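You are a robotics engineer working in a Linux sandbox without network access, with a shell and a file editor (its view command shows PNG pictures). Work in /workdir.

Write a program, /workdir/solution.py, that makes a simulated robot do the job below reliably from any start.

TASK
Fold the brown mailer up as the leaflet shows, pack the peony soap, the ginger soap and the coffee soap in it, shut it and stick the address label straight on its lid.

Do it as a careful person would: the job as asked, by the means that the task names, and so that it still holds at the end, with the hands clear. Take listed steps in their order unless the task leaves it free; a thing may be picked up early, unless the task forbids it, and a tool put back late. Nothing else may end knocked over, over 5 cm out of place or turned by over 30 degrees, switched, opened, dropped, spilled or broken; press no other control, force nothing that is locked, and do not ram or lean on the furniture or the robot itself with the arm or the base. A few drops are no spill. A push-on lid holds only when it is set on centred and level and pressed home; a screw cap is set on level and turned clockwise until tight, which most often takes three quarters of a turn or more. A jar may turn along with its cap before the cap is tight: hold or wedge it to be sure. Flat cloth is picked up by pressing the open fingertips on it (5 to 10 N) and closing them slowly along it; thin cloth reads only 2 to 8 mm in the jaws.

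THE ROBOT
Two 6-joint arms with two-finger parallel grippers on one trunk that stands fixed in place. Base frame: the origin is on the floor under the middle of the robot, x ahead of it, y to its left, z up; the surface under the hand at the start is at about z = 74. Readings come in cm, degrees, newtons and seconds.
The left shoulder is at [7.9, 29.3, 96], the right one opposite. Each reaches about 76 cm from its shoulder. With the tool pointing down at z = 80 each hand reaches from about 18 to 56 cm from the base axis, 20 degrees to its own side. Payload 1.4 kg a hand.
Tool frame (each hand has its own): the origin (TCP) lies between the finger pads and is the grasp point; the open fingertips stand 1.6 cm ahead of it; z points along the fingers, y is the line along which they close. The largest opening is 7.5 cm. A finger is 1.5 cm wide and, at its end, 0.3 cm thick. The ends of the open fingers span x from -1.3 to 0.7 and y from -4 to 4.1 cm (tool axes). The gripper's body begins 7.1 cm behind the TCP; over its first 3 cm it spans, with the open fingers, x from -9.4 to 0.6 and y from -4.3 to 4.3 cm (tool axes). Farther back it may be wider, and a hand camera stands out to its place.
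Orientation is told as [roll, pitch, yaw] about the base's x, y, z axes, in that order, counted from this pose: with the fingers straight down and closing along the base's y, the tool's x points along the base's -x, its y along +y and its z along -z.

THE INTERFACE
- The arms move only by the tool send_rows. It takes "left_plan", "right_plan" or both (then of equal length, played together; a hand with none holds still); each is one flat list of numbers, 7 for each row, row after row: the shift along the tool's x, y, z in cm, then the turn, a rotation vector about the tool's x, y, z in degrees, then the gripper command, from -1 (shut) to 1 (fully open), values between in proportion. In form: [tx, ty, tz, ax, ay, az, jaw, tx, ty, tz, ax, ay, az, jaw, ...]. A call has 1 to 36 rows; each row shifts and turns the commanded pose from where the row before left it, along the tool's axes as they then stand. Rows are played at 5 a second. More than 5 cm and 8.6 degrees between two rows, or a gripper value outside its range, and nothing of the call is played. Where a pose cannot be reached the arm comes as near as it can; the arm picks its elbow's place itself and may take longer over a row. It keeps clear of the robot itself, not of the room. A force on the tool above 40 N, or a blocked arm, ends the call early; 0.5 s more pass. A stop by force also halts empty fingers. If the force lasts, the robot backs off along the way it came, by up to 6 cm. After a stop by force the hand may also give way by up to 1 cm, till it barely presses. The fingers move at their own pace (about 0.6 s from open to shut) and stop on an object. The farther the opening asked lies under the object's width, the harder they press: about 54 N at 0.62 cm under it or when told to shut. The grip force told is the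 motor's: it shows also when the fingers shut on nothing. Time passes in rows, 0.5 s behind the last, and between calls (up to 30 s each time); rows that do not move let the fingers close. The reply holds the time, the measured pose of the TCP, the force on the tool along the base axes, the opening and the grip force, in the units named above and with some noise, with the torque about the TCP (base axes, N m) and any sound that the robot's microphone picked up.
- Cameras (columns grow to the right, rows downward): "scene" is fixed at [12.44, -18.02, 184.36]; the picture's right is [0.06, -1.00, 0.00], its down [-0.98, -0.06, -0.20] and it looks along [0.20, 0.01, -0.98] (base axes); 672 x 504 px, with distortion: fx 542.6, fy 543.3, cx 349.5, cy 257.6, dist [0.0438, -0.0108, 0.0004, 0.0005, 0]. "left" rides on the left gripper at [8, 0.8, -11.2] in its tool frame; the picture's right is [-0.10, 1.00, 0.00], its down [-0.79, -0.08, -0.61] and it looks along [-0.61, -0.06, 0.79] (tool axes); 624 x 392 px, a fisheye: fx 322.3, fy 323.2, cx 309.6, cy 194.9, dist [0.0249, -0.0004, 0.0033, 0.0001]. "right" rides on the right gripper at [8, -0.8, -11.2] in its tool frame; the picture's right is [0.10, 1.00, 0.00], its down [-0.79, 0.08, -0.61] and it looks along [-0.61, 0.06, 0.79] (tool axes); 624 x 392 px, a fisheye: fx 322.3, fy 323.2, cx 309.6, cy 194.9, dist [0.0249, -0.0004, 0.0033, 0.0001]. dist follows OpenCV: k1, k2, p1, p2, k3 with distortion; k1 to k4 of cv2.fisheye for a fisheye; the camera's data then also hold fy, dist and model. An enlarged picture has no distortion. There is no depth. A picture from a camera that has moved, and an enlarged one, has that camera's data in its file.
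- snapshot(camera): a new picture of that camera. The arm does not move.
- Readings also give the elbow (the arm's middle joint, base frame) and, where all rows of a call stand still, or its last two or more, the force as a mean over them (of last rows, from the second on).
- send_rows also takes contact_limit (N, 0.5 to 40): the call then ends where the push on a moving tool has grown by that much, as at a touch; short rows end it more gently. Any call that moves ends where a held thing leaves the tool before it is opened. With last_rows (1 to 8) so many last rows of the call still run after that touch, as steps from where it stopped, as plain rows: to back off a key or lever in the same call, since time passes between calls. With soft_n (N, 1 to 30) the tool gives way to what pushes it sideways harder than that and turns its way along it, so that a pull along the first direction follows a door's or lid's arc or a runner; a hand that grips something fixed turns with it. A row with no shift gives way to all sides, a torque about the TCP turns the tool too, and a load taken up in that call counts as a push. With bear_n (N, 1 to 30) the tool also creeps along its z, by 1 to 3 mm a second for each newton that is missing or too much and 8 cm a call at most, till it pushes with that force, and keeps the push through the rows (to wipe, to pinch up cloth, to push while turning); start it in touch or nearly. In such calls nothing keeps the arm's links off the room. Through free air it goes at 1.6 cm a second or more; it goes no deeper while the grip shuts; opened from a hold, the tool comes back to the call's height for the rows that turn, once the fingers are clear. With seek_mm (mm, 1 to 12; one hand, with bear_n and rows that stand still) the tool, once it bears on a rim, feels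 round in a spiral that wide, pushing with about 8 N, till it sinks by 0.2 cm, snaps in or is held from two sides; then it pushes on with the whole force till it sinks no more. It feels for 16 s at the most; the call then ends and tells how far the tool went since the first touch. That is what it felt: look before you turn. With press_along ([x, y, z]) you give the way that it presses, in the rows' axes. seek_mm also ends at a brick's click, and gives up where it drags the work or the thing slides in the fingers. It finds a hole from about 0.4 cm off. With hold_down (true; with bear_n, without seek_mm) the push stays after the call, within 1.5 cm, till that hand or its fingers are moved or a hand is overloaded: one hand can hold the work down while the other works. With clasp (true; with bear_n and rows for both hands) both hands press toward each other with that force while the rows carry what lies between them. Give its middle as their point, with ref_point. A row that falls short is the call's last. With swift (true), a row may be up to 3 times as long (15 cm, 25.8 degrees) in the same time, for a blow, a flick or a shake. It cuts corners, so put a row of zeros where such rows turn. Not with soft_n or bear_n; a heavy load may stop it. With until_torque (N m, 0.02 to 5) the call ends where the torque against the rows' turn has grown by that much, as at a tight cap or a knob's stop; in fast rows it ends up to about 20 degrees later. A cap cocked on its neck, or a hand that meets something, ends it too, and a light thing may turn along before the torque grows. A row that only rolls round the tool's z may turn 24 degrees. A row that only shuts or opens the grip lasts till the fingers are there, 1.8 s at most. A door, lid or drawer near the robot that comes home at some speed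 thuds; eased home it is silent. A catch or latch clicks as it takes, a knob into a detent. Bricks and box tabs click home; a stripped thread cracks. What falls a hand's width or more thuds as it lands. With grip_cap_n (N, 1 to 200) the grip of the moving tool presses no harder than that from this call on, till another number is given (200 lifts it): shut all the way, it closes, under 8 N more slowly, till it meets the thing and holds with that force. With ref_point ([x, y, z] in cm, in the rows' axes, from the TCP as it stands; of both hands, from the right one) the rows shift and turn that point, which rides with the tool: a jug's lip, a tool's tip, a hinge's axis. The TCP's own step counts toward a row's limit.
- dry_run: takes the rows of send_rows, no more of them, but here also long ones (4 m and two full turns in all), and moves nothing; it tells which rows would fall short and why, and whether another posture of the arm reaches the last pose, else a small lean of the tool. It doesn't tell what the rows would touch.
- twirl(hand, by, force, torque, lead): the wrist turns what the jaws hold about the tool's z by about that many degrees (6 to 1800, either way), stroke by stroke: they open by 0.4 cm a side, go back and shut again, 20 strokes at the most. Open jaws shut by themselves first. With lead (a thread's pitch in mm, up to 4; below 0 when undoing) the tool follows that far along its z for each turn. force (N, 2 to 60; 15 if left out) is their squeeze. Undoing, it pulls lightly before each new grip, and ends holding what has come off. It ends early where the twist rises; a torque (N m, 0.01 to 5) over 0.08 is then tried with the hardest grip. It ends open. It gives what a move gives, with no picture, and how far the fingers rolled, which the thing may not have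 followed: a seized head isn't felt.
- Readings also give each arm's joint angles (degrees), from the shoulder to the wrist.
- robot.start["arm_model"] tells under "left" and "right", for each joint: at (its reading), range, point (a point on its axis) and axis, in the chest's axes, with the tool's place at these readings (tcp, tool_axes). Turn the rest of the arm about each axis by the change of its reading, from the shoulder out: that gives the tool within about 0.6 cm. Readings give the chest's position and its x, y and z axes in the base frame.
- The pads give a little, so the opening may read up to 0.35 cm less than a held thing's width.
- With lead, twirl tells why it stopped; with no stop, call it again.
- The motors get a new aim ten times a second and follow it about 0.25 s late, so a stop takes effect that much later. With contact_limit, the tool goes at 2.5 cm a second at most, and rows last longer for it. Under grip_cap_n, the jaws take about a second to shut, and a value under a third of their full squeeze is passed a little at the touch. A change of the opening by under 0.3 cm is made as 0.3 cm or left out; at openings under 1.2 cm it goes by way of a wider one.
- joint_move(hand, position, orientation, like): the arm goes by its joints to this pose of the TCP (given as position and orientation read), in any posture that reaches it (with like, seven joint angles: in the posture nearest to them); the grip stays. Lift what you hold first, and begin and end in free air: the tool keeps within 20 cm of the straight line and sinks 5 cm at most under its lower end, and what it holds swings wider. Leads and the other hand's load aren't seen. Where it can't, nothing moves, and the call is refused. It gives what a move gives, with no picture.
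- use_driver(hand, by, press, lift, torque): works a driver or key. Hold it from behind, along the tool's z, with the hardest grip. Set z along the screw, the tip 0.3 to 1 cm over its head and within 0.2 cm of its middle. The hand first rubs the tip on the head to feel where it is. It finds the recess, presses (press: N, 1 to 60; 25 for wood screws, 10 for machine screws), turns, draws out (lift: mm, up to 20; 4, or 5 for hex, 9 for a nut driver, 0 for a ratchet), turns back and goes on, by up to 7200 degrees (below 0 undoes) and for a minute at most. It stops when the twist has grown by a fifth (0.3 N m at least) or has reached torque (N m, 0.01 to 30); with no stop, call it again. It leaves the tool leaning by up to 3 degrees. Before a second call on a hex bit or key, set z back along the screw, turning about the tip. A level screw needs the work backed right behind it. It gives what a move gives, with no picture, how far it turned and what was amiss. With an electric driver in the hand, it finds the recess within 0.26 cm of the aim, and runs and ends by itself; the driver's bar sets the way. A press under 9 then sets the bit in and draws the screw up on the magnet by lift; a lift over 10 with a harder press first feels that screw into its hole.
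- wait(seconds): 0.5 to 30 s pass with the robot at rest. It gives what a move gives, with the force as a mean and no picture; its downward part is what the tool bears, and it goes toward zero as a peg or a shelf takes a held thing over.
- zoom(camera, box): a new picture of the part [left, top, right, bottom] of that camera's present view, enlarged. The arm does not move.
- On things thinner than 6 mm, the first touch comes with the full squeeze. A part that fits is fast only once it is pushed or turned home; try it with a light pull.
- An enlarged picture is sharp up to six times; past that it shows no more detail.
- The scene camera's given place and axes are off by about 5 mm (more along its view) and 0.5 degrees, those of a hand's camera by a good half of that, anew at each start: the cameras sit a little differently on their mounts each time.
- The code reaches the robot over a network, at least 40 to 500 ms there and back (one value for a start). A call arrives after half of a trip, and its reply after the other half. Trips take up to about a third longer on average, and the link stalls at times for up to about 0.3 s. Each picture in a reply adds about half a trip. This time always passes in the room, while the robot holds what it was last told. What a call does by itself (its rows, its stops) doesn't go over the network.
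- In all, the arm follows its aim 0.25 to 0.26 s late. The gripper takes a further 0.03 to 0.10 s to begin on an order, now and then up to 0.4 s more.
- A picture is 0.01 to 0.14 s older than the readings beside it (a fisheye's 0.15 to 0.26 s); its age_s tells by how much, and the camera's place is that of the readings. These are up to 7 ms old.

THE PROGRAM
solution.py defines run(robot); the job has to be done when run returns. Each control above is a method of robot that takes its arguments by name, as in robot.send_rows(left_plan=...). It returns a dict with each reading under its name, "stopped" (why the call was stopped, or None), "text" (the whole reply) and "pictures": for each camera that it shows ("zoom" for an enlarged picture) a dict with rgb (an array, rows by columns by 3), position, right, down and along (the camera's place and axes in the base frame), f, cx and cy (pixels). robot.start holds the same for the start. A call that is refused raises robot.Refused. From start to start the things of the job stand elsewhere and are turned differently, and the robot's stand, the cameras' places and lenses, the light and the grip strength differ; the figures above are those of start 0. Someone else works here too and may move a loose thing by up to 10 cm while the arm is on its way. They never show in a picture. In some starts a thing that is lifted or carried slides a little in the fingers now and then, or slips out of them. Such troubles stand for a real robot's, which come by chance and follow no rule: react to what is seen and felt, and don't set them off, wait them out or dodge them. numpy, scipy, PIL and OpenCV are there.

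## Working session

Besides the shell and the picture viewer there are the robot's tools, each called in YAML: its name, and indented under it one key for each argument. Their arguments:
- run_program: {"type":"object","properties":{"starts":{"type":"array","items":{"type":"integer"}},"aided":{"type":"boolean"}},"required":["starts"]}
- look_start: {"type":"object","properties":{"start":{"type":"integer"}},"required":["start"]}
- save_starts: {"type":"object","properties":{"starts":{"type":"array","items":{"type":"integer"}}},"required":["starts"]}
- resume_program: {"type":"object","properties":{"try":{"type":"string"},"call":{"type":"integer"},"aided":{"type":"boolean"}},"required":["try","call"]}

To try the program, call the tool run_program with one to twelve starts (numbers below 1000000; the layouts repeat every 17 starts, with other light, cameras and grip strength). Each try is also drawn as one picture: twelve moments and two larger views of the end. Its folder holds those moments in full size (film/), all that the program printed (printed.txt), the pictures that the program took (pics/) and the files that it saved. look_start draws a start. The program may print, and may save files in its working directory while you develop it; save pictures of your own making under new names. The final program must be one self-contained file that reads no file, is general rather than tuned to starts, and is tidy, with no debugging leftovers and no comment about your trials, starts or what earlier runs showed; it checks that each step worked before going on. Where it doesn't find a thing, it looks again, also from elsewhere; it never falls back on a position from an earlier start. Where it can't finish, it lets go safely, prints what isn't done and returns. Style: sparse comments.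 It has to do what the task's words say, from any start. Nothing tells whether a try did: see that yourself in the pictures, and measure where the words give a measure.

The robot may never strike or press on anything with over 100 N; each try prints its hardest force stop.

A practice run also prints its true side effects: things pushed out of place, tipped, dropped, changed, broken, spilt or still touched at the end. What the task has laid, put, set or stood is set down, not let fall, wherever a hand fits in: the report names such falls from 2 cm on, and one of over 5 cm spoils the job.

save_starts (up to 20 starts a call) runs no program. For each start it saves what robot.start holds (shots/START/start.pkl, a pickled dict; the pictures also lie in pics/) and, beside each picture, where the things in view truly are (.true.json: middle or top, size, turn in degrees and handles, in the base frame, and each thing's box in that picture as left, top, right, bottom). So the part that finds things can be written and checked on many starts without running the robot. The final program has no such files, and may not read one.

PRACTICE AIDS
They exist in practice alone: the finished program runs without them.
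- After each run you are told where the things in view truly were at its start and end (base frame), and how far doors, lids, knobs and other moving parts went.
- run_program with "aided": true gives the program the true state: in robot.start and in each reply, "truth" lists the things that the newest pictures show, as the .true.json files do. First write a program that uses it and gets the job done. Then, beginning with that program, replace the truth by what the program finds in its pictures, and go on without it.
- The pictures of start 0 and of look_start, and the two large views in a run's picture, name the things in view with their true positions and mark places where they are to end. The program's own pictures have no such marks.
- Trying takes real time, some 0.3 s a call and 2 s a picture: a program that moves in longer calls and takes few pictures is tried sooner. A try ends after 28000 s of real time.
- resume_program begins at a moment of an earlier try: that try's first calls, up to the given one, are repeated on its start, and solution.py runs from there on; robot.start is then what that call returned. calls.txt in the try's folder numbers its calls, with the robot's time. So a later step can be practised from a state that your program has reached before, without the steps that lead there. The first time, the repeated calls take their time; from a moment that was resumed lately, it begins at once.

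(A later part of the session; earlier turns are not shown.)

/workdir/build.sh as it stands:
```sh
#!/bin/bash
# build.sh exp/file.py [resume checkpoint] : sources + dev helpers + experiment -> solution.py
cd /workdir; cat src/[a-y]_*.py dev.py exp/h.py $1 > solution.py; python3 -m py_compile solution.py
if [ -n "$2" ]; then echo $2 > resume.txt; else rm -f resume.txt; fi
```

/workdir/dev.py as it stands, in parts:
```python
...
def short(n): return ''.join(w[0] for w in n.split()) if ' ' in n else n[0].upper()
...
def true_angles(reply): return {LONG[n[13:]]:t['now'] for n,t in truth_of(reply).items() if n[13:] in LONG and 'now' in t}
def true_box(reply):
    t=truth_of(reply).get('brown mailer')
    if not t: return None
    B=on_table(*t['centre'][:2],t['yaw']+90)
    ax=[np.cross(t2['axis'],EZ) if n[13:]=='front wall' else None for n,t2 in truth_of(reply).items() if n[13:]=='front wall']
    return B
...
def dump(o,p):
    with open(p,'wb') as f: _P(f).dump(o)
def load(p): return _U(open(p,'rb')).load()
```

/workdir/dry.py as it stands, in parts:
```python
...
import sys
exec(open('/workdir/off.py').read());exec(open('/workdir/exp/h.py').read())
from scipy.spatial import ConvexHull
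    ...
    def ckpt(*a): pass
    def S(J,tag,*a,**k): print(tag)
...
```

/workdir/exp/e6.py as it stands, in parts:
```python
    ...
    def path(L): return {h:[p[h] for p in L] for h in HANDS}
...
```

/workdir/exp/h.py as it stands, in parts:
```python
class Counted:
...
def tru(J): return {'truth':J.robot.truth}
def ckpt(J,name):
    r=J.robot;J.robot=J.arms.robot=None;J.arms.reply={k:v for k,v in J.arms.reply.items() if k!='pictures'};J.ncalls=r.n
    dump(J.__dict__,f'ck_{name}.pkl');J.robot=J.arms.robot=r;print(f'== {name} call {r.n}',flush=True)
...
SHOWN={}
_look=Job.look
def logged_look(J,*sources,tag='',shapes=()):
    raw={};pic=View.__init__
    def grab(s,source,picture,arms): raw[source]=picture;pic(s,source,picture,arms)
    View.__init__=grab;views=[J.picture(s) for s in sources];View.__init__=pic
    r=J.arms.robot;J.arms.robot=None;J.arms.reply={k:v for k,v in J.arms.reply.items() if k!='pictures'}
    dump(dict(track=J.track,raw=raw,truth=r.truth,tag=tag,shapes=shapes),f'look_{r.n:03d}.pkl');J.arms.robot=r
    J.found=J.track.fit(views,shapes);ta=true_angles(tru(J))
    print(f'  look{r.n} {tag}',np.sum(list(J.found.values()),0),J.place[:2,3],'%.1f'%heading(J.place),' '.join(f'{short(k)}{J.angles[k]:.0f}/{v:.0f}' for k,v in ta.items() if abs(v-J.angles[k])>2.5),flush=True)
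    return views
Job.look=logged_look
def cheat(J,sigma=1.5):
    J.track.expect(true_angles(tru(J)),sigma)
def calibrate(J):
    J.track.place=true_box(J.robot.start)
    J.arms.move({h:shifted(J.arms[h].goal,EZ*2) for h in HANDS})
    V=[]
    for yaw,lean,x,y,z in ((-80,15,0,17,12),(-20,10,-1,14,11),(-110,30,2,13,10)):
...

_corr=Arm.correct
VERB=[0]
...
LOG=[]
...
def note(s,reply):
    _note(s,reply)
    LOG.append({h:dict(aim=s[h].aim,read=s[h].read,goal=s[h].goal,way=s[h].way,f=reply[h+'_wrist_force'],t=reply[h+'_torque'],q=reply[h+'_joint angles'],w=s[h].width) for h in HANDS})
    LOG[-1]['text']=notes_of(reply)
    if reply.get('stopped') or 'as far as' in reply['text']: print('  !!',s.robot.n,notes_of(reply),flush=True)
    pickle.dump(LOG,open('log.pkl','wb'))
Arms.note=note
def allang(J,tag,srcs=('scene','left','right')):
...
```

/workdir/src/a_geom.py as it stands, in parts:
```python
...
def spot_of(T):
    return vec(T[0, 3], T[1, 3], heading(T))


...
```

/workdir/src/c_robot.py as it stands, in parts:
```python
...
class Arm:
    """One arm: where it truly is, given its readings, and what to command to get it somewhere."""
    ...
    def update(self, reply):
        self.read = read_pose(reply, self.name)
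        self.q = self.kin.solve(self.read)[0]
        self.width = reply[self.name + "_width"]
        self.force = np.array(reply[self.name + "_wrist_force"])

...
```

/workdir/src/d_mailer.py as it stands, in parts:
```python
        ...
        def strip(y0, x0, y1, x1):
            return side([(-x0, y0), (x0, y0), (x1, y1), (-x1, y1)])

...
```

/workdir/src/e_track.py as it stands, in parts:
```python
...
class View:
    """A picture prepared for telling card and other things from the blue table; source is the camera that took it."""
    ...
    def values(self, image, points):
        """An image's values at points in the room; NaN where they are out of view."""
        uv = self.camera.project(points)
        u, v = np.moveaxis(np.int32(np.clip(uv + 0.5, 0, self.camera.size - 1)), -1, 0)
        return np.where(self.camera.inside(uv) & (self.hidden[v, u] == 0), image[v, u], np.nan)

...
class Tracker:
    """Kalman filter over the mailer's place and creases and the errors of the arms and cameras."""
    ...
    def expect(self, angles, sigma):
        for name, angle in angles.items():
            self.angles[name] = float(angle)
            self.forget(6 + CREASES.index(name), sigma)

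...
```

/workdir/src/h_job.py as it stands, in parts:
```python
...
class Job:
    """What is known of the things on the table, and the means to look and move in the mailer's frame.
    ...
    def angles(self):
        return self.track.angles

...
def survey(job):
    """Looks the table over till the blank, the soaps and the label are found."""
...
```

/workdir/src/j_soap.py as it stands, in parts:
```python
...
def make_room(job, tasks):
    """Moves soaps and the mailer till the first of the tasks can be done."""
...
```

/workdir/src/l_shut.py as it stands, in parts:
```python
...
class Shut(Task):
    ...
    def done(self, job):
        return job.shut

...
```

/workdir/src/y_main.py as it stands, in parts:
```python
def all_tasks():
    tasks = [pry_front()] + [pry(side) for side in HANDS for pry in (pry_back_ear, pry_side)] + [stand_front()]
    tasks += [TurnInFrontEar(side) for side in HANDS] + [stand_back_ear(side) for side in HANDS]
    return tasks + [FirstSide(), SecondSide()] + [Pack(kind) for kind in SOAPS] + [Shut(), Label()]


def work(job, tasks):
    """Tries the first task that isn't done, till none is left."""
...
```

```bash
cd /workdir && cat src/l_shut.py src/m_label.py
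```

```text
UPRIGHT = {"back": 90}


def on_wing(angle, opening, torque=0.0, force=0.0):
    """The step that has a wing of the upright lid between the fingers."""
    crease = apply(fold(UPRIGHT)["lid"], (18.4, WING_Y, CARD / 2))
    T = turn_about(crease, EZ, angle) @ touch(crease + 2.2 * EY + 0.5 * EZ, tilted(-90, 55, -90)).T
    return Step(T, opening, force * EX, apply(inv(T), crease), torque * EZ)


def astride_wing(angle, rest, away=0.0):
    """The step with one finger behind the lid and the tip of the other on a wing's outer face."""
    wing = fold({**UPRIGHT, "left wing": angle})["left wing"]
    tip = apply(wing, (19.8, WING_Y + 3.4, -0.1 - away))
    opening = HALF_X + CARD / 2 + np.interp(angle, (118, 150), (1.4, -0.1)) - tip[0] - 0.12
    push = wing[:3, 2] * (0, 1, 0) * resistance("wing", angle, rest) / 3.6
    return touch(tip, tilted(-90, 62, -90), max(0.0, opening), -1, push)


def holding(job, hand, force=(0, 0, 0)):
    """The step in which a hand stays shut where it is and exerts a force."""
    return Step(job.step(hand).T, 0, force)


def fold_wing(job, hand):
    """Turns a wing in by a pinch, then squeezes it flat on the lid, which the other hand holds."""
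    job.move({hand: [backed(on_wing(0, 3.5), 5), on_wing(0, 3.5)]}, speed=10, rest=1)
    job.arms.settle(hand)
    job.arms.grip({hand: 0})
    rest = set_by(122)
    turn = [(a, resistance("wing", a, 0)) for a in sweep(0, 132, 7)]
    turn += [(a, resistance("wing", a, rest)) for a in sweep(122, rest, 8)]
    job.move({hand: [on_wing(a, 0, torque, torque / 19.5) for a, torque in turn],
              OTHER[hand]: [holding(job, OTHER[hand], (-torque / 19.5, 0, -8)) for _, torque in turn]})
    S(job, 'turned')
    free, start = on_wing(rest, 3.0), astride_wing(rest, rest, 0.8)
    job.move({hand: [free, free, backed(free, 6), lifted(start, 2 * EY + 3 * EZ), start]}, speed=12, rest=1)
    job.arms.settle(hand)
    S(job, 'start', HANDS, -1)
    for part in (sweep(rest, 90, 8), sweep(98, 130, 8), sweep(135, 178, 8)):
        arc = [astride_wing(a, rest) for a in part]
        job.move({hand: arc, OTHER[hand]: [holding(job, OTHER[hand], step.load[:3] - 8 * EZ) for step in arc]}, rest=2)
        S(job, 'swept', HANDS, -1)


def fold_wings(job):
    """Bends both wings right over, so that they stay square to the lid."""
    job.travel(both(backed(on_wing(0, 3.5), 6)), height=15)
    across = lifted(astride_wing(178, 178), 1.8 * EY, 3.5)
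    job.move({"right": across}, speed=10, rest=1)
    job.arms.settle("right")
    job.arms.grip({"right": 0})
    fold_wing(job, "left")
    job.move({"left": holding(job, "left"), "right": [holding(job, "right"), across]})
    fold_wing(job, "right")
    job.move({"right": holding(job, "right", -8 * EZ), "left": off_wing()}, speed=12)
    job.track.expect({"left wing": 96, "right wing": 172}, 4)


def off_wing():
    clear = astride_wing(88, 92, 1.0)
    return [astride_wing(a, 92) for a in sweep(170, 90, 10)] + [clear, lifted(clear, 2 * EY + 2 * EZ), touch((3, 14, 19), tilted(-90, 48, -90), 5)]


def on_tuck(angle, opening, rest=None):
    """The step that has the tuck flap of the upright lid between the fingers."""
    crease = apply(fold(UPRIGHT)["lid"], (TUCK_X, 0.5, CARD / 2))
    T = turn_about(crease, -EY, angle) @ touch(crease + 1.8 * EZ, tilted(-90, 42, -90)).T
    if rest is None:
        return Step(T, opening)
    torque = resistance("tuck", angle, rest)
    return Step(T, opening, (0, 0, -4), apply(inv(T), crease), -torque * EY)


def start_tuck(job, hand):
    """Bends the tuck flap forward by a pinch, as far as the wrist goes."""
    turns = [a for a in sweep(0, 80, 2) if job.margin(hand, on_tuck(a, 0)) > 15]
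    start = on_tuck(0, 5)
    job.travel({hand: lifted(start, 12 * EY + EZ)}, height=18)
    job.move({hand: start}, speed=12, rest=1)
    job.arms.settle(hand)
    job.arms.grip({hand: 0})
    job.move({hand: [on_tuck(a, 0, 0) for a in (0, *sweep(0, turns[-1], 6))]}, rest=1)
    S(job, 'turned', [hand])
    rest = set_by(turns[-1] - 4)
    free = on_tuck(rest, 3.5)
    job.move({hand: [on_tuck(a, 0, rest) for a in sweep(turns[-1], rest, 8)] + [free, free, backed(free, 7.5)]}, speed=12)
    job.track.expect({"tuck": rest, "lid": 0}, 5)


def astride_corner(lid, tuck, lean, slack=0.0, away=0.0, force=(0, 0, 0)):
    """The step with one fingertip on the tuck flap and the other behind the lid, either side of their crease."""
    frames = fold({**UPRIGHT, "lid": lid, "tuck": tuck})
    tip = apply(frames["tuck"], (TUCK_X + 3.6, 1, -0.1 - away))
    opening = apply(inv(frames["lid"]), tip)[2] / cos(lid - lean) - 0.12 + slack
    return touch(tip, rot(EY, -lean) @ tilted(-90, 40, -90), opening, -1, force)


def on_lid(lid, lean, opening, press):
    tip = apply(fold({**UPRIGHT, "lid": lid})["lid"], (TUCK_X - 3.3, 1, 0))
    return touch(tip, rot(EY, -lean) @ tilted(-90, 40, -90), opening, 1, -press * EZ)


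def behind_box(push=0.0):
    return touch((HALF_X + 0.5, 1.5, 4.5), rot(EZ, -10) @ rot(EY, 14) @ tilted(-90, 50, -90), 5, -1, -push * EX)


def take_corner(job, hand):
    """Squeezes the tuck flap in, with the other finger behind the lid."""
    rest, lid, bent = job.angles["tuck"], job.angles["lid"], 116
    start = astride_corner(lid, rest, 5, 2.5, 1.4)
    job.move({hand: [lifted(start, 3 * EZ + 4 * EY), start]}, speed=10, rest=1)
    job.arms.settle(hand)
    S(job, 'start', [hand], -1)
    for part in np.array_split(sweep(rest, bent, 5), 5):
        arc = [astride_corner(lid + t / 30, t, np.interp(t, (rest, 100), (5, -12)), np.interp(t, (95, bent), (2, 0)),
                              force=vec(-cos(min(t, 90)), 0, -sin(t)) * resistance("tuck", t, rest) / 4.2) for t in part]
        job.move({hand: arc, OTHER[hand]: [holding(job, OTHER[hand], (-step.load[0], 0, -4)) for step in arc]}, rest=1)
        S(job, f't{part[-1]:.0f}', HANDS, -1)
    job.move({OTHER[hand]: off_wing()}, speed=12)
    S(job, 'corner', [hand], -1)


def lower_lid(job, hand):
    """Brings the tuck flap down inside the front wall and presses the lid home."""
    def lowered(a):
        radial, ahead = vec(-sin(a + 18), 0, cos(a + 18)), vec(-cos(a + 18), 0, -sin(a + 18))
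        force = np.interp(a, (4, 15), (1, 2.3)) * ahead - np.interp(a, (22, 50), (7, 6)) * radial
        return astride_corner(a, 116, max(-12, a - 34), np.interp(a, (15, 30), (0, -0.3)), force=force)

    other = OTHER[hand]
    job.move({hand: [lowered(a) for a in sweep(6, 28, 4)]})
    job.move({other: [touch((8.5, 15, 14), tilted(-90, 50, -90), 5, -1), lifted(behind_box(), vec(2, 6, 2)), lifted(behind_box(), EX), behind_box()]}, speed=15, rest=1)
    S(job, 'stop', [other])
    for part in (sweep(28, 44, 4), sweep(48, 56, 4), sweep(60, 66, 4)):
        arc = [lowered(a) for a in part]
        job.move({hand: arc, other: [behind_box(max(0, step.load[0] - 1)) for step in arc]})
        S(job, f'low{part[-1]:.0f}', HANDS, -1)
    job.move({hand: [on_lid(70, 25, 5.4, 4), on_lid(72, 15, 6.8, 5)], other: [behind_box(), lifted(behind_box(), 1.5 * EX)]}, rest=1)
    S(job, 'opened', [hand], 1)
    job.move({hand: [on_lid(a, 12, 7.2, 7) for a in sweep(76, 90, 4)] + [on_lid(92, 12, 7.2, 12)]}, rest=2)
    S(job, 'pressed', [hand], 1)
    job.move({hand: [on_lid(90, 12, 7.2, 3), lifted(on_lid(90, 12, 7.2, 0), 7 * EZ)]}, speed=10)


class Shut(Task):
    """Folds the wings and the tuck flap and shuts the lid."""

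    shape, trouble, tries = BOX, "the lid is not shut", 1

    def keys(self, way):
        wings = [backed(on_wing(0, 3.5), 6), on_wing(0, 0), on_wing(125, 0), astride_wing(60, 60, 0.8), astride_wing(178, 60)]
        tuck = [on_tuck(0, 0), on_tuck(80, 0), astride_corner(0, 39, 5), astride_corner(4, 116, -12), astride_corner(66, 116, 32)]
        return [(h, step) for h in HANDS for step in wings] + [("left", step) for step in tuck] + [("right", behind_box())]

    def done(self, job):
        return job.shut

    def attempt(self, job, way):
        oversee(job)
        fold_wings(job)
        start_tuck(job, "left")
        take_corner(job, "left")
        lower_lid(job, "left")
        job.move({"right": lifted(behind_box(), vec(1, 10, 10))}, speed=15)
        job.travel(both(lifted(OVERSEE, 2 * EZ)), height=13)
        job.track.expect({"left wing": 100, "right wing": 100}, 1)
        job.track.may_have_moved(1.5, 4)
        job.look(*HANDS, shapes=[{"lid": 91, "tuck": 88}] + [{"lid": a, "tuck": 55} for a in (35, 45, 55, 65, 75)])
        job.shut = job.angles["lid"] > 85


ON_LID = pose((0, -1, 6.9))
SHUT = {**BOX, "lid": 90, "tuck": 90, "left wing": 90, "right wing": 90}


def on_label(back=0.0, opening=0.0, up=0.0):
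    """The step that has the label's near left corner between the fingers, in the label's frame."""
    R = rot(EZ, 32) @ tilted(0, 66, -90)
    return touch(vec(-1.9, 2.3, up) - back * unit(R[:, 2] * (1, 1, 0)), R, opening)


def on_stuck_label(x, y, opening, force=0.0):
    return touch((x, y, 0), tilted(90, 20, 90), opening, force=-force * EZ)


def take_label(job):
    """Peels the label off its feeder. Returns False where it is to be tried anew."""
    job.arms.move({"right": touch((34, -52, 100), tilted(20, 30, 0), OPEN)})
    job.arms.move({"left": [lifted(on_label(11, 3), vec(3, 10, 10)), on_label(6, 3, 4)]}, job.label, rest=3)
    for step, spread in ((on_label(3, 3, 1.4), vec(2, 2, 0.5, 1.5, 1.5, 8)), (on_label(0, 3), vec(1, 1, 0.5, 1.5, 1.5, 3))):
        T, share = fit_label(job.picture("left"), job.label, spread)
        S(job, f'label {twist_between(job.label, T)} {share:.2f}', [])
        if share < 0.4:
            return False
        job.label = T
        job.arms.move({"left": step}, job.label, speed=7, rest=2)
        job.arms.settle("left")
    job.arms.grip({"left": 0})
    job.arms.move({"left": [on_label(0, 0, 1), on_label(0.3, 0, 2.5), on_label(1, 0, 5)]}, job.label, speed=4)
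    job.arms.move({"left": on_label(1, 0, 9)}, job.label, speed=8)
    return True


def stick_label(job):
    """Lays the label on the lid, far end first, and holds it down while the finger under it comes out."""
    frame = job.place @ ON_LID
    job.arms.move({"left": on_label(-1, 0, 9)}, frame, speed=15)
    job.arms.move({"right": lifted(on_stuck_label(1, -9, 3.5), 9 * EZ)}, frame, rest=2)
    job.look("right")
    frame = job.place @ ON_LID
    arc = [on_label(-0.8 * (8.3 - np.sqrt(8.3 ** 2 - min(up, 4.3) ** 2)), 0, up) for up in (5.5, 4, 2.5, 1.5, 0.7)]
    job.arms.move({"left": arc[0]}, frame, speed=8, rest=1)
    job.arms.settle("left")
    job.arms.move({"left": arc}, frame, speed=3, rest=2)
    press = on_stuck_label(0.3, -2.5, 3.2, 6)
    job.arms.move({"right": [lifted(press, 3 * EZ), lifted(press, 0.7 * EZ)]}, frame, speed=8, rest=1)
    job.arms.move({"right": [lifted(press, 0), press]}, frame, rest=2)
    job.arms.move({"left": [on_label(0, 1.4, 1.3)] * 3 + [on_label(4, 1.4, 1.3)]}, frame, speed=3, rest=1)
    job.arms.move({"left": [on_label(7, 1.4, 6), lifted(on_label(10, OPEN, 12), 8 * EY)]}, frame, speed=14)
    dabs = [lifted(press, EZ)]
    for y in (-3.4, -0.8, 1.4, 3.4):
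        dab = on_stuck_label(0, y, 3.8, 6)
        dabs += [lifted(dab, 1.3 * EZ), lifted(dab, 0), dab, dab, lifted(dab, 0), lifted(dab, 1.3 * EZ)]
    job.arms.move({"right": dabs + [lifted(dabs[-1], 4 * EZ)]}, frame, speed=6)


class Label(Task):
    shape, trouble, tries, movable = SHUT, "the label is not on the lid", 3, False

    def keys(self, way):
        return [("left", on_label(0, 0, up).placed(ON_LID)) for up in (1.5, 9)] + [
            ("right", on_stuck_label(0, y, 3.8).placed(ON_LID).mirrored(-1)) for y in (-3.4, 3.4)]

    def ease(self, job, where):
        hand = np.vstack([apply(job.label @ step.T, hand_points("left", 3)) for step in (on_label(0, 3), on_label(3, 3, 1.4))])
        seen_from_box = np.einsum("nij,kj->nki", np.linalg.inv(on_table(*where.T))[:, :3], np.column_stack([hand, np.ones(len(hand))]))
        return np.minimum(super().ease(job, where), 8 * box_blocks(np.eye(4))[0].distance(seen_from_box).min(axis=1) + 2)

    def done(self, job):
        return job.labelled

    def attempt(self, job, way):
        if take_label(job):
            stick_label(job)
            oversee(job)
            job.labelled = True
```

```bash
cd /workdir && cp exp/h.py exp/h_old.py && python3 - <<'E'
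import re
s=open('exp/h.py').read()
a=s.index('def ckpt(J,name):');b=s.index('def S(J')
s=s[:a]+'''def ckpt(J,tasks,task):
    r=J.robot;J.robot=J.arms.robot=None;J.arms.reply={k:v for k,v in J.arms.reply.items() if k!='pictures'};J.ncalls=r.n
    views=J.__dict__.pop('views',None)
    dump((J.__dict__,[(t.tries,t.mapped) for t in tasks]),f'ck_{r.n}.pkl');J.robot=J.arms.robot=r;J.views=views
    print(f'== call {r.n} t{J.arms.reply["time"]:.0f}',task if isinstance(task,str) else ('ok' if task.done(J) else 'NOT DONE'),flush=True)
def begin(robot):
    tasks=all_tasks()
    if not _os.path.exists('/workdir/resume.txt'): return Job(Counted(robot)),tasks,False
    J=Job.__new__(Job);d,tt=load('/workdir/runs/'+open('/workdir/resume.txt').read().strip());J.__dict__.update(d)
    J.robot=J.arms.robot=Counted(robot,J.ncalls)
    return J,tasks,True
'''+s[b:]
a=s.index('_look=Job.look');b=s.index('_corr=Arm.correct')
s=s[:a]+'''_look=Job.look
RAW={}
_view=View.__init__
def grab(s,source,picture,arms): RAW[source]=picture;_view(s,source,picture,arms)
View.__init__=grab
_fit=Tracker.fit
def logged_fit(T,views,shapes=()):
    r=T.arms.robot;T.arms.robot=None;T.arms.reply={k:v for k,v in T.arms.reply.items() if k!='pictures'}
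    if len(views)<3: dump(dict(track=T,raw={v.source:RAW[v.source] for v in views},truth=r.truth,shapes=shapes),f'look_{r.n:03d}.pkl')
    T.arms.robot=r
    found=_fit(T,views,shapes);ta=true_angles({'truth':r.truth});B=true_box({'truth':r.truth})
    print(f'  look{r.n}',np.sum(list(found.values()),0),spot_of(T.place).round(1),'' if B is None else (spot_of(B)-spot_of(T.place)).round(1),' '.join(f'{short(k)}{T.angles[k]:.0f}/{v:.0f}' for k,v in ta.items() if abs(v-T.angles[k])>2.5),flush=True)
    return found
Tracker.fit=logged_fit
def cheat(J,sigma=1.5):
    J.track.expect(true_angles(tru(J)),sigma)
'''+s[b:]
s=s.replace("    pickle.dump(LOG,open('log.pkl','wb'))\n","")
open('exp/h.py','w').write(s)
E
cat > exp/all.py <<'E'
import traceback
def run(robot):
    job,tasks,resumed=begin(robot)
    try:
        if not resumed:
            survey(job)
            print('found',spot_of(job.place),{k:v.round(1) for k,v in job.soaps.items()},spot_of(job.label),job.room.front,job.room.left)
            ckpt(job,tasks,'survey')
        if not getattr(job,'calibrated',False):
            make_room(job,tasks)
            calibrate(job);job.calibrated=True
            ckpt(job,tasks,'calibrated')
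        work(job,tasks)
        print('ALL DONE')
    except Exception:
        traceback.print_exc();print(traceback.format_exc()[-600:])
    pickle.dump(LOG,open('log.pkl','wb'))
E
./build.sh exp/all.py && cat dry.py | head -60; cat off.py; cat relook.py
```

```text
# offline dry run: python3 dry.py exp/x.py checkpoint ; checks reach and clearance of every move
import sys
exec(open('/workdir/off.py').read());exec(open('/workdir/exp/h.py').read())
from scipy.spatial import ConvexHull
PTS={}
for n,p in PANELS.items():
    o=np.array(p[3]);g=np.mgrid[o[:,0].min():o[:,0].max()+.01:.5,o[:,1].min():o[:,1].max()+.01:.5].reshape(2,-1).T
    g=g[[cv2.pointPolygonTest(np.float32(o),tuple(x),False)>=0 for x in g]]
    e=np.vstack([np.linspace(a,b,int(norm(b-a)/.25)+2) for a,b in zip(o,np.roll(o,-1,0))])
    g=np.vstack([g,e]);PTS[n]=np.c_[g,np.full(len(g),CARD/2)]
PN=['tipA','rootA','tipB','rootB','body','wrist','stick','cam']
def clearance(T,w,hand,angles,skip=()):
    F=fold(angles);out={}
    for pn,part in zip(PN,hand_parts(hand,max(w,0))):
        eq=ConvexHull(part).equations
        out['table',pn]=apply(T,part)[:,2].min()
        for n in NAMES:
            if n in skip: continue
            P=apply(inv(T)@F[n],PTS[n]);out[n,pn]=(P@eq[:,:3].T+eq[:,3]).max(1).min()-CARD/2
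    return out
def draw(items,angles,path,k=9):
    ims=[];F=fold(angles)
    for V in (np.array([[0,-1,0],[-1,0,0]]),np.array([[0,-1,0],[0,0,-1]]),np.array([[1,0,0],[0,0,-1]])):
        im=np.full((46*k,56*k,3),255,np.uint8);c=vec(28,26 if V[1,0] else 40);px=lambda P:np.int32((P@V.T+c)*k)
        for n in NAMES: cv2.polylines(im,[px(apply(F[n],[(x,y,CARD/2) for x,y in PANELS[n][3]]))],1,(30,90,160))
        for (T,w,h),col in zip(items,[(200,0,0),(0,140,0),(0,0,200),(0,0,0)]*3):
            for p in hand_parts(h,w): cv2.polylines(im,[cv2.convexHull(px(apply(T,p)))],1,col)
        ims.append(im)
    cv2.imwrite(path,np.hstack(ims))
DIRS=unit(np.random.RandomState(0).randn(3000,3))
def hand_gap(P):
    hi=np.array([(p@DIRS.T).max(0) for p in P[0]]);lo=np.array([(p@DIRS.T).min(0) for p in P[1]])
    return (lo[None]-hi[:,None]).max(2).min()
def dry_play(s,steps,**o):
    J=JOB[0];line=[];s.sounds+=' click click'
    for h,st in steps.items():
        a=s[h];rows=a.rows(st);m=min(a.margin(x.T) for x in st);worst={}
        for x in st[::max(1,len(st)//8)]+st[-1:]:
            for k,v in clearance(inv(J.place)@x.T,x.opening,h,J.angles).items():
                if v<(1.0 if not k[1].startswith('tip') else -.1) and not (k[0]=='table' and v>.3): worst[k]=min(v,worst.get(k,9))
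        a.aim,a.step,a.want,a.way=rows[-1];a.read=a.reading_for(a.step.T,0.);a.q=a.kin.solve(a.read)[0];a.width=max(a.step.opening,0)
        line.append(f"{h[0]} n{len(st)} m{m:.0f}"+('!!' if m<3 else '')+' '+' '.join(f'{short(k[0]) if k[0]!="table" else "TAB"}/{k[1]}:{v:.1f}' for k,v in sorted(worst.items(),key=lambda kv:kv[1])[:5]))
    P=[np.vstack([apply(s[h].goal,p) for p in hand_parts(h,s[h].width)]) for h in HANDS]
    d=hand_gap([[apply(s[h].goal,p) for p in hand_parts(h,s[h].width)] for h in HANDS])
    print('   ',' | '.join(line),f'hands {d:.1f}' if d<5 else '');return True
JOB=[None];DRY=True
if __name__=='__main__':
    Arms.play=dry_play;Arms.settle=lambda *a,**k:None;Arms.wait=lambda *a:None;Job.look=lambda *a,**k:[]
    def _m(J,hand,name,angles,*a):
        J.angles[own(hand,name)]=v={'left inner':25,'front':28,'left back ear':23}[name] if max(angles)<50 else 91;return v
    def _l(J,*a,shapes=(),**k):
        if len(shapes)>1 and 'front' in shapes[0]: J.angles.update(shapes[22])
        return []
    Job.look=_l
    Job.measure=_m
    def begin(r):
        J=Job.__new__(Job);J.__dict__.update(load('/workdir/runs/'+sys.argv[2]));JOB[0]=J
        for a in J.arms.arm.values():
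            if a.trim.ndim==1: a.trim=np.zeros((2,6));a.step=Step(a.__dict__.pop('goal'),a.jaw)
        class R:
import glob,pickle
for _f in sorted(glob.glob('/workdir/src/[a-y]_*.py'))+['/workdir/dev.py']: exec(compile(open(_f).read(),_f,'exec'))
class FakeRobot:
    def __init__(s,i): s.start=pickle.load(open(f'/workdir/shots/{i}/start.pkl','rb'))
# replays logged looks: python3 relook.py run/look_x.pkl [crease lo hi]
import sys,time,copy
exec(open('/workdir/off.py').read())
def relook(path,shapes=None,truth_for_others=True):
    L=load(path);T=L['track'];ta=true_angles(L)
    if shapes is None: shapes=L.get('shapes',())
    if truth_for_others: T.expect({k:v for k,v in ta.items() if not shapes or k not in shapes[0]},1.5)
    V=[View(s,p,T.arms) for s,p in L['raw'].items()]
    t=time.time();f=T.fit(V,shapes)
    return T,V,f,ta,time.time()-t
if __name__=='__main__':
    import glob
    for path in sorted(glob.glob('runs/0[23]*/look_*.pkl')):
        if path<'runs/024': continue
        try: ta=true_angles(load(path))
        except Exception as e: continue
        for n,v in ta.items():
            if abs(v)>5 or (n in('front',) and path.startswith('runs/028')):
                an=[0]+list(np.arange(-6,120,3))
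                T,V,f,ta_,dt=relook(path,[{n:a} for a in an]);sc=np.array(T.scores);b=an[sc.argmax()]
                far=sc[np.abs(np.array(an)-b)>10].max()
                print(path[5:8],path[-7:-4],[v.source[0] for v in V],n,'true %.0f scan %.0f fit %.1f margin %.1f'%(v,b,T.angles[n],sc.max()-far),f[n],'%.1fs'%dt,'BAD' if abs(T.angles[n]-v)>4 else '')
```

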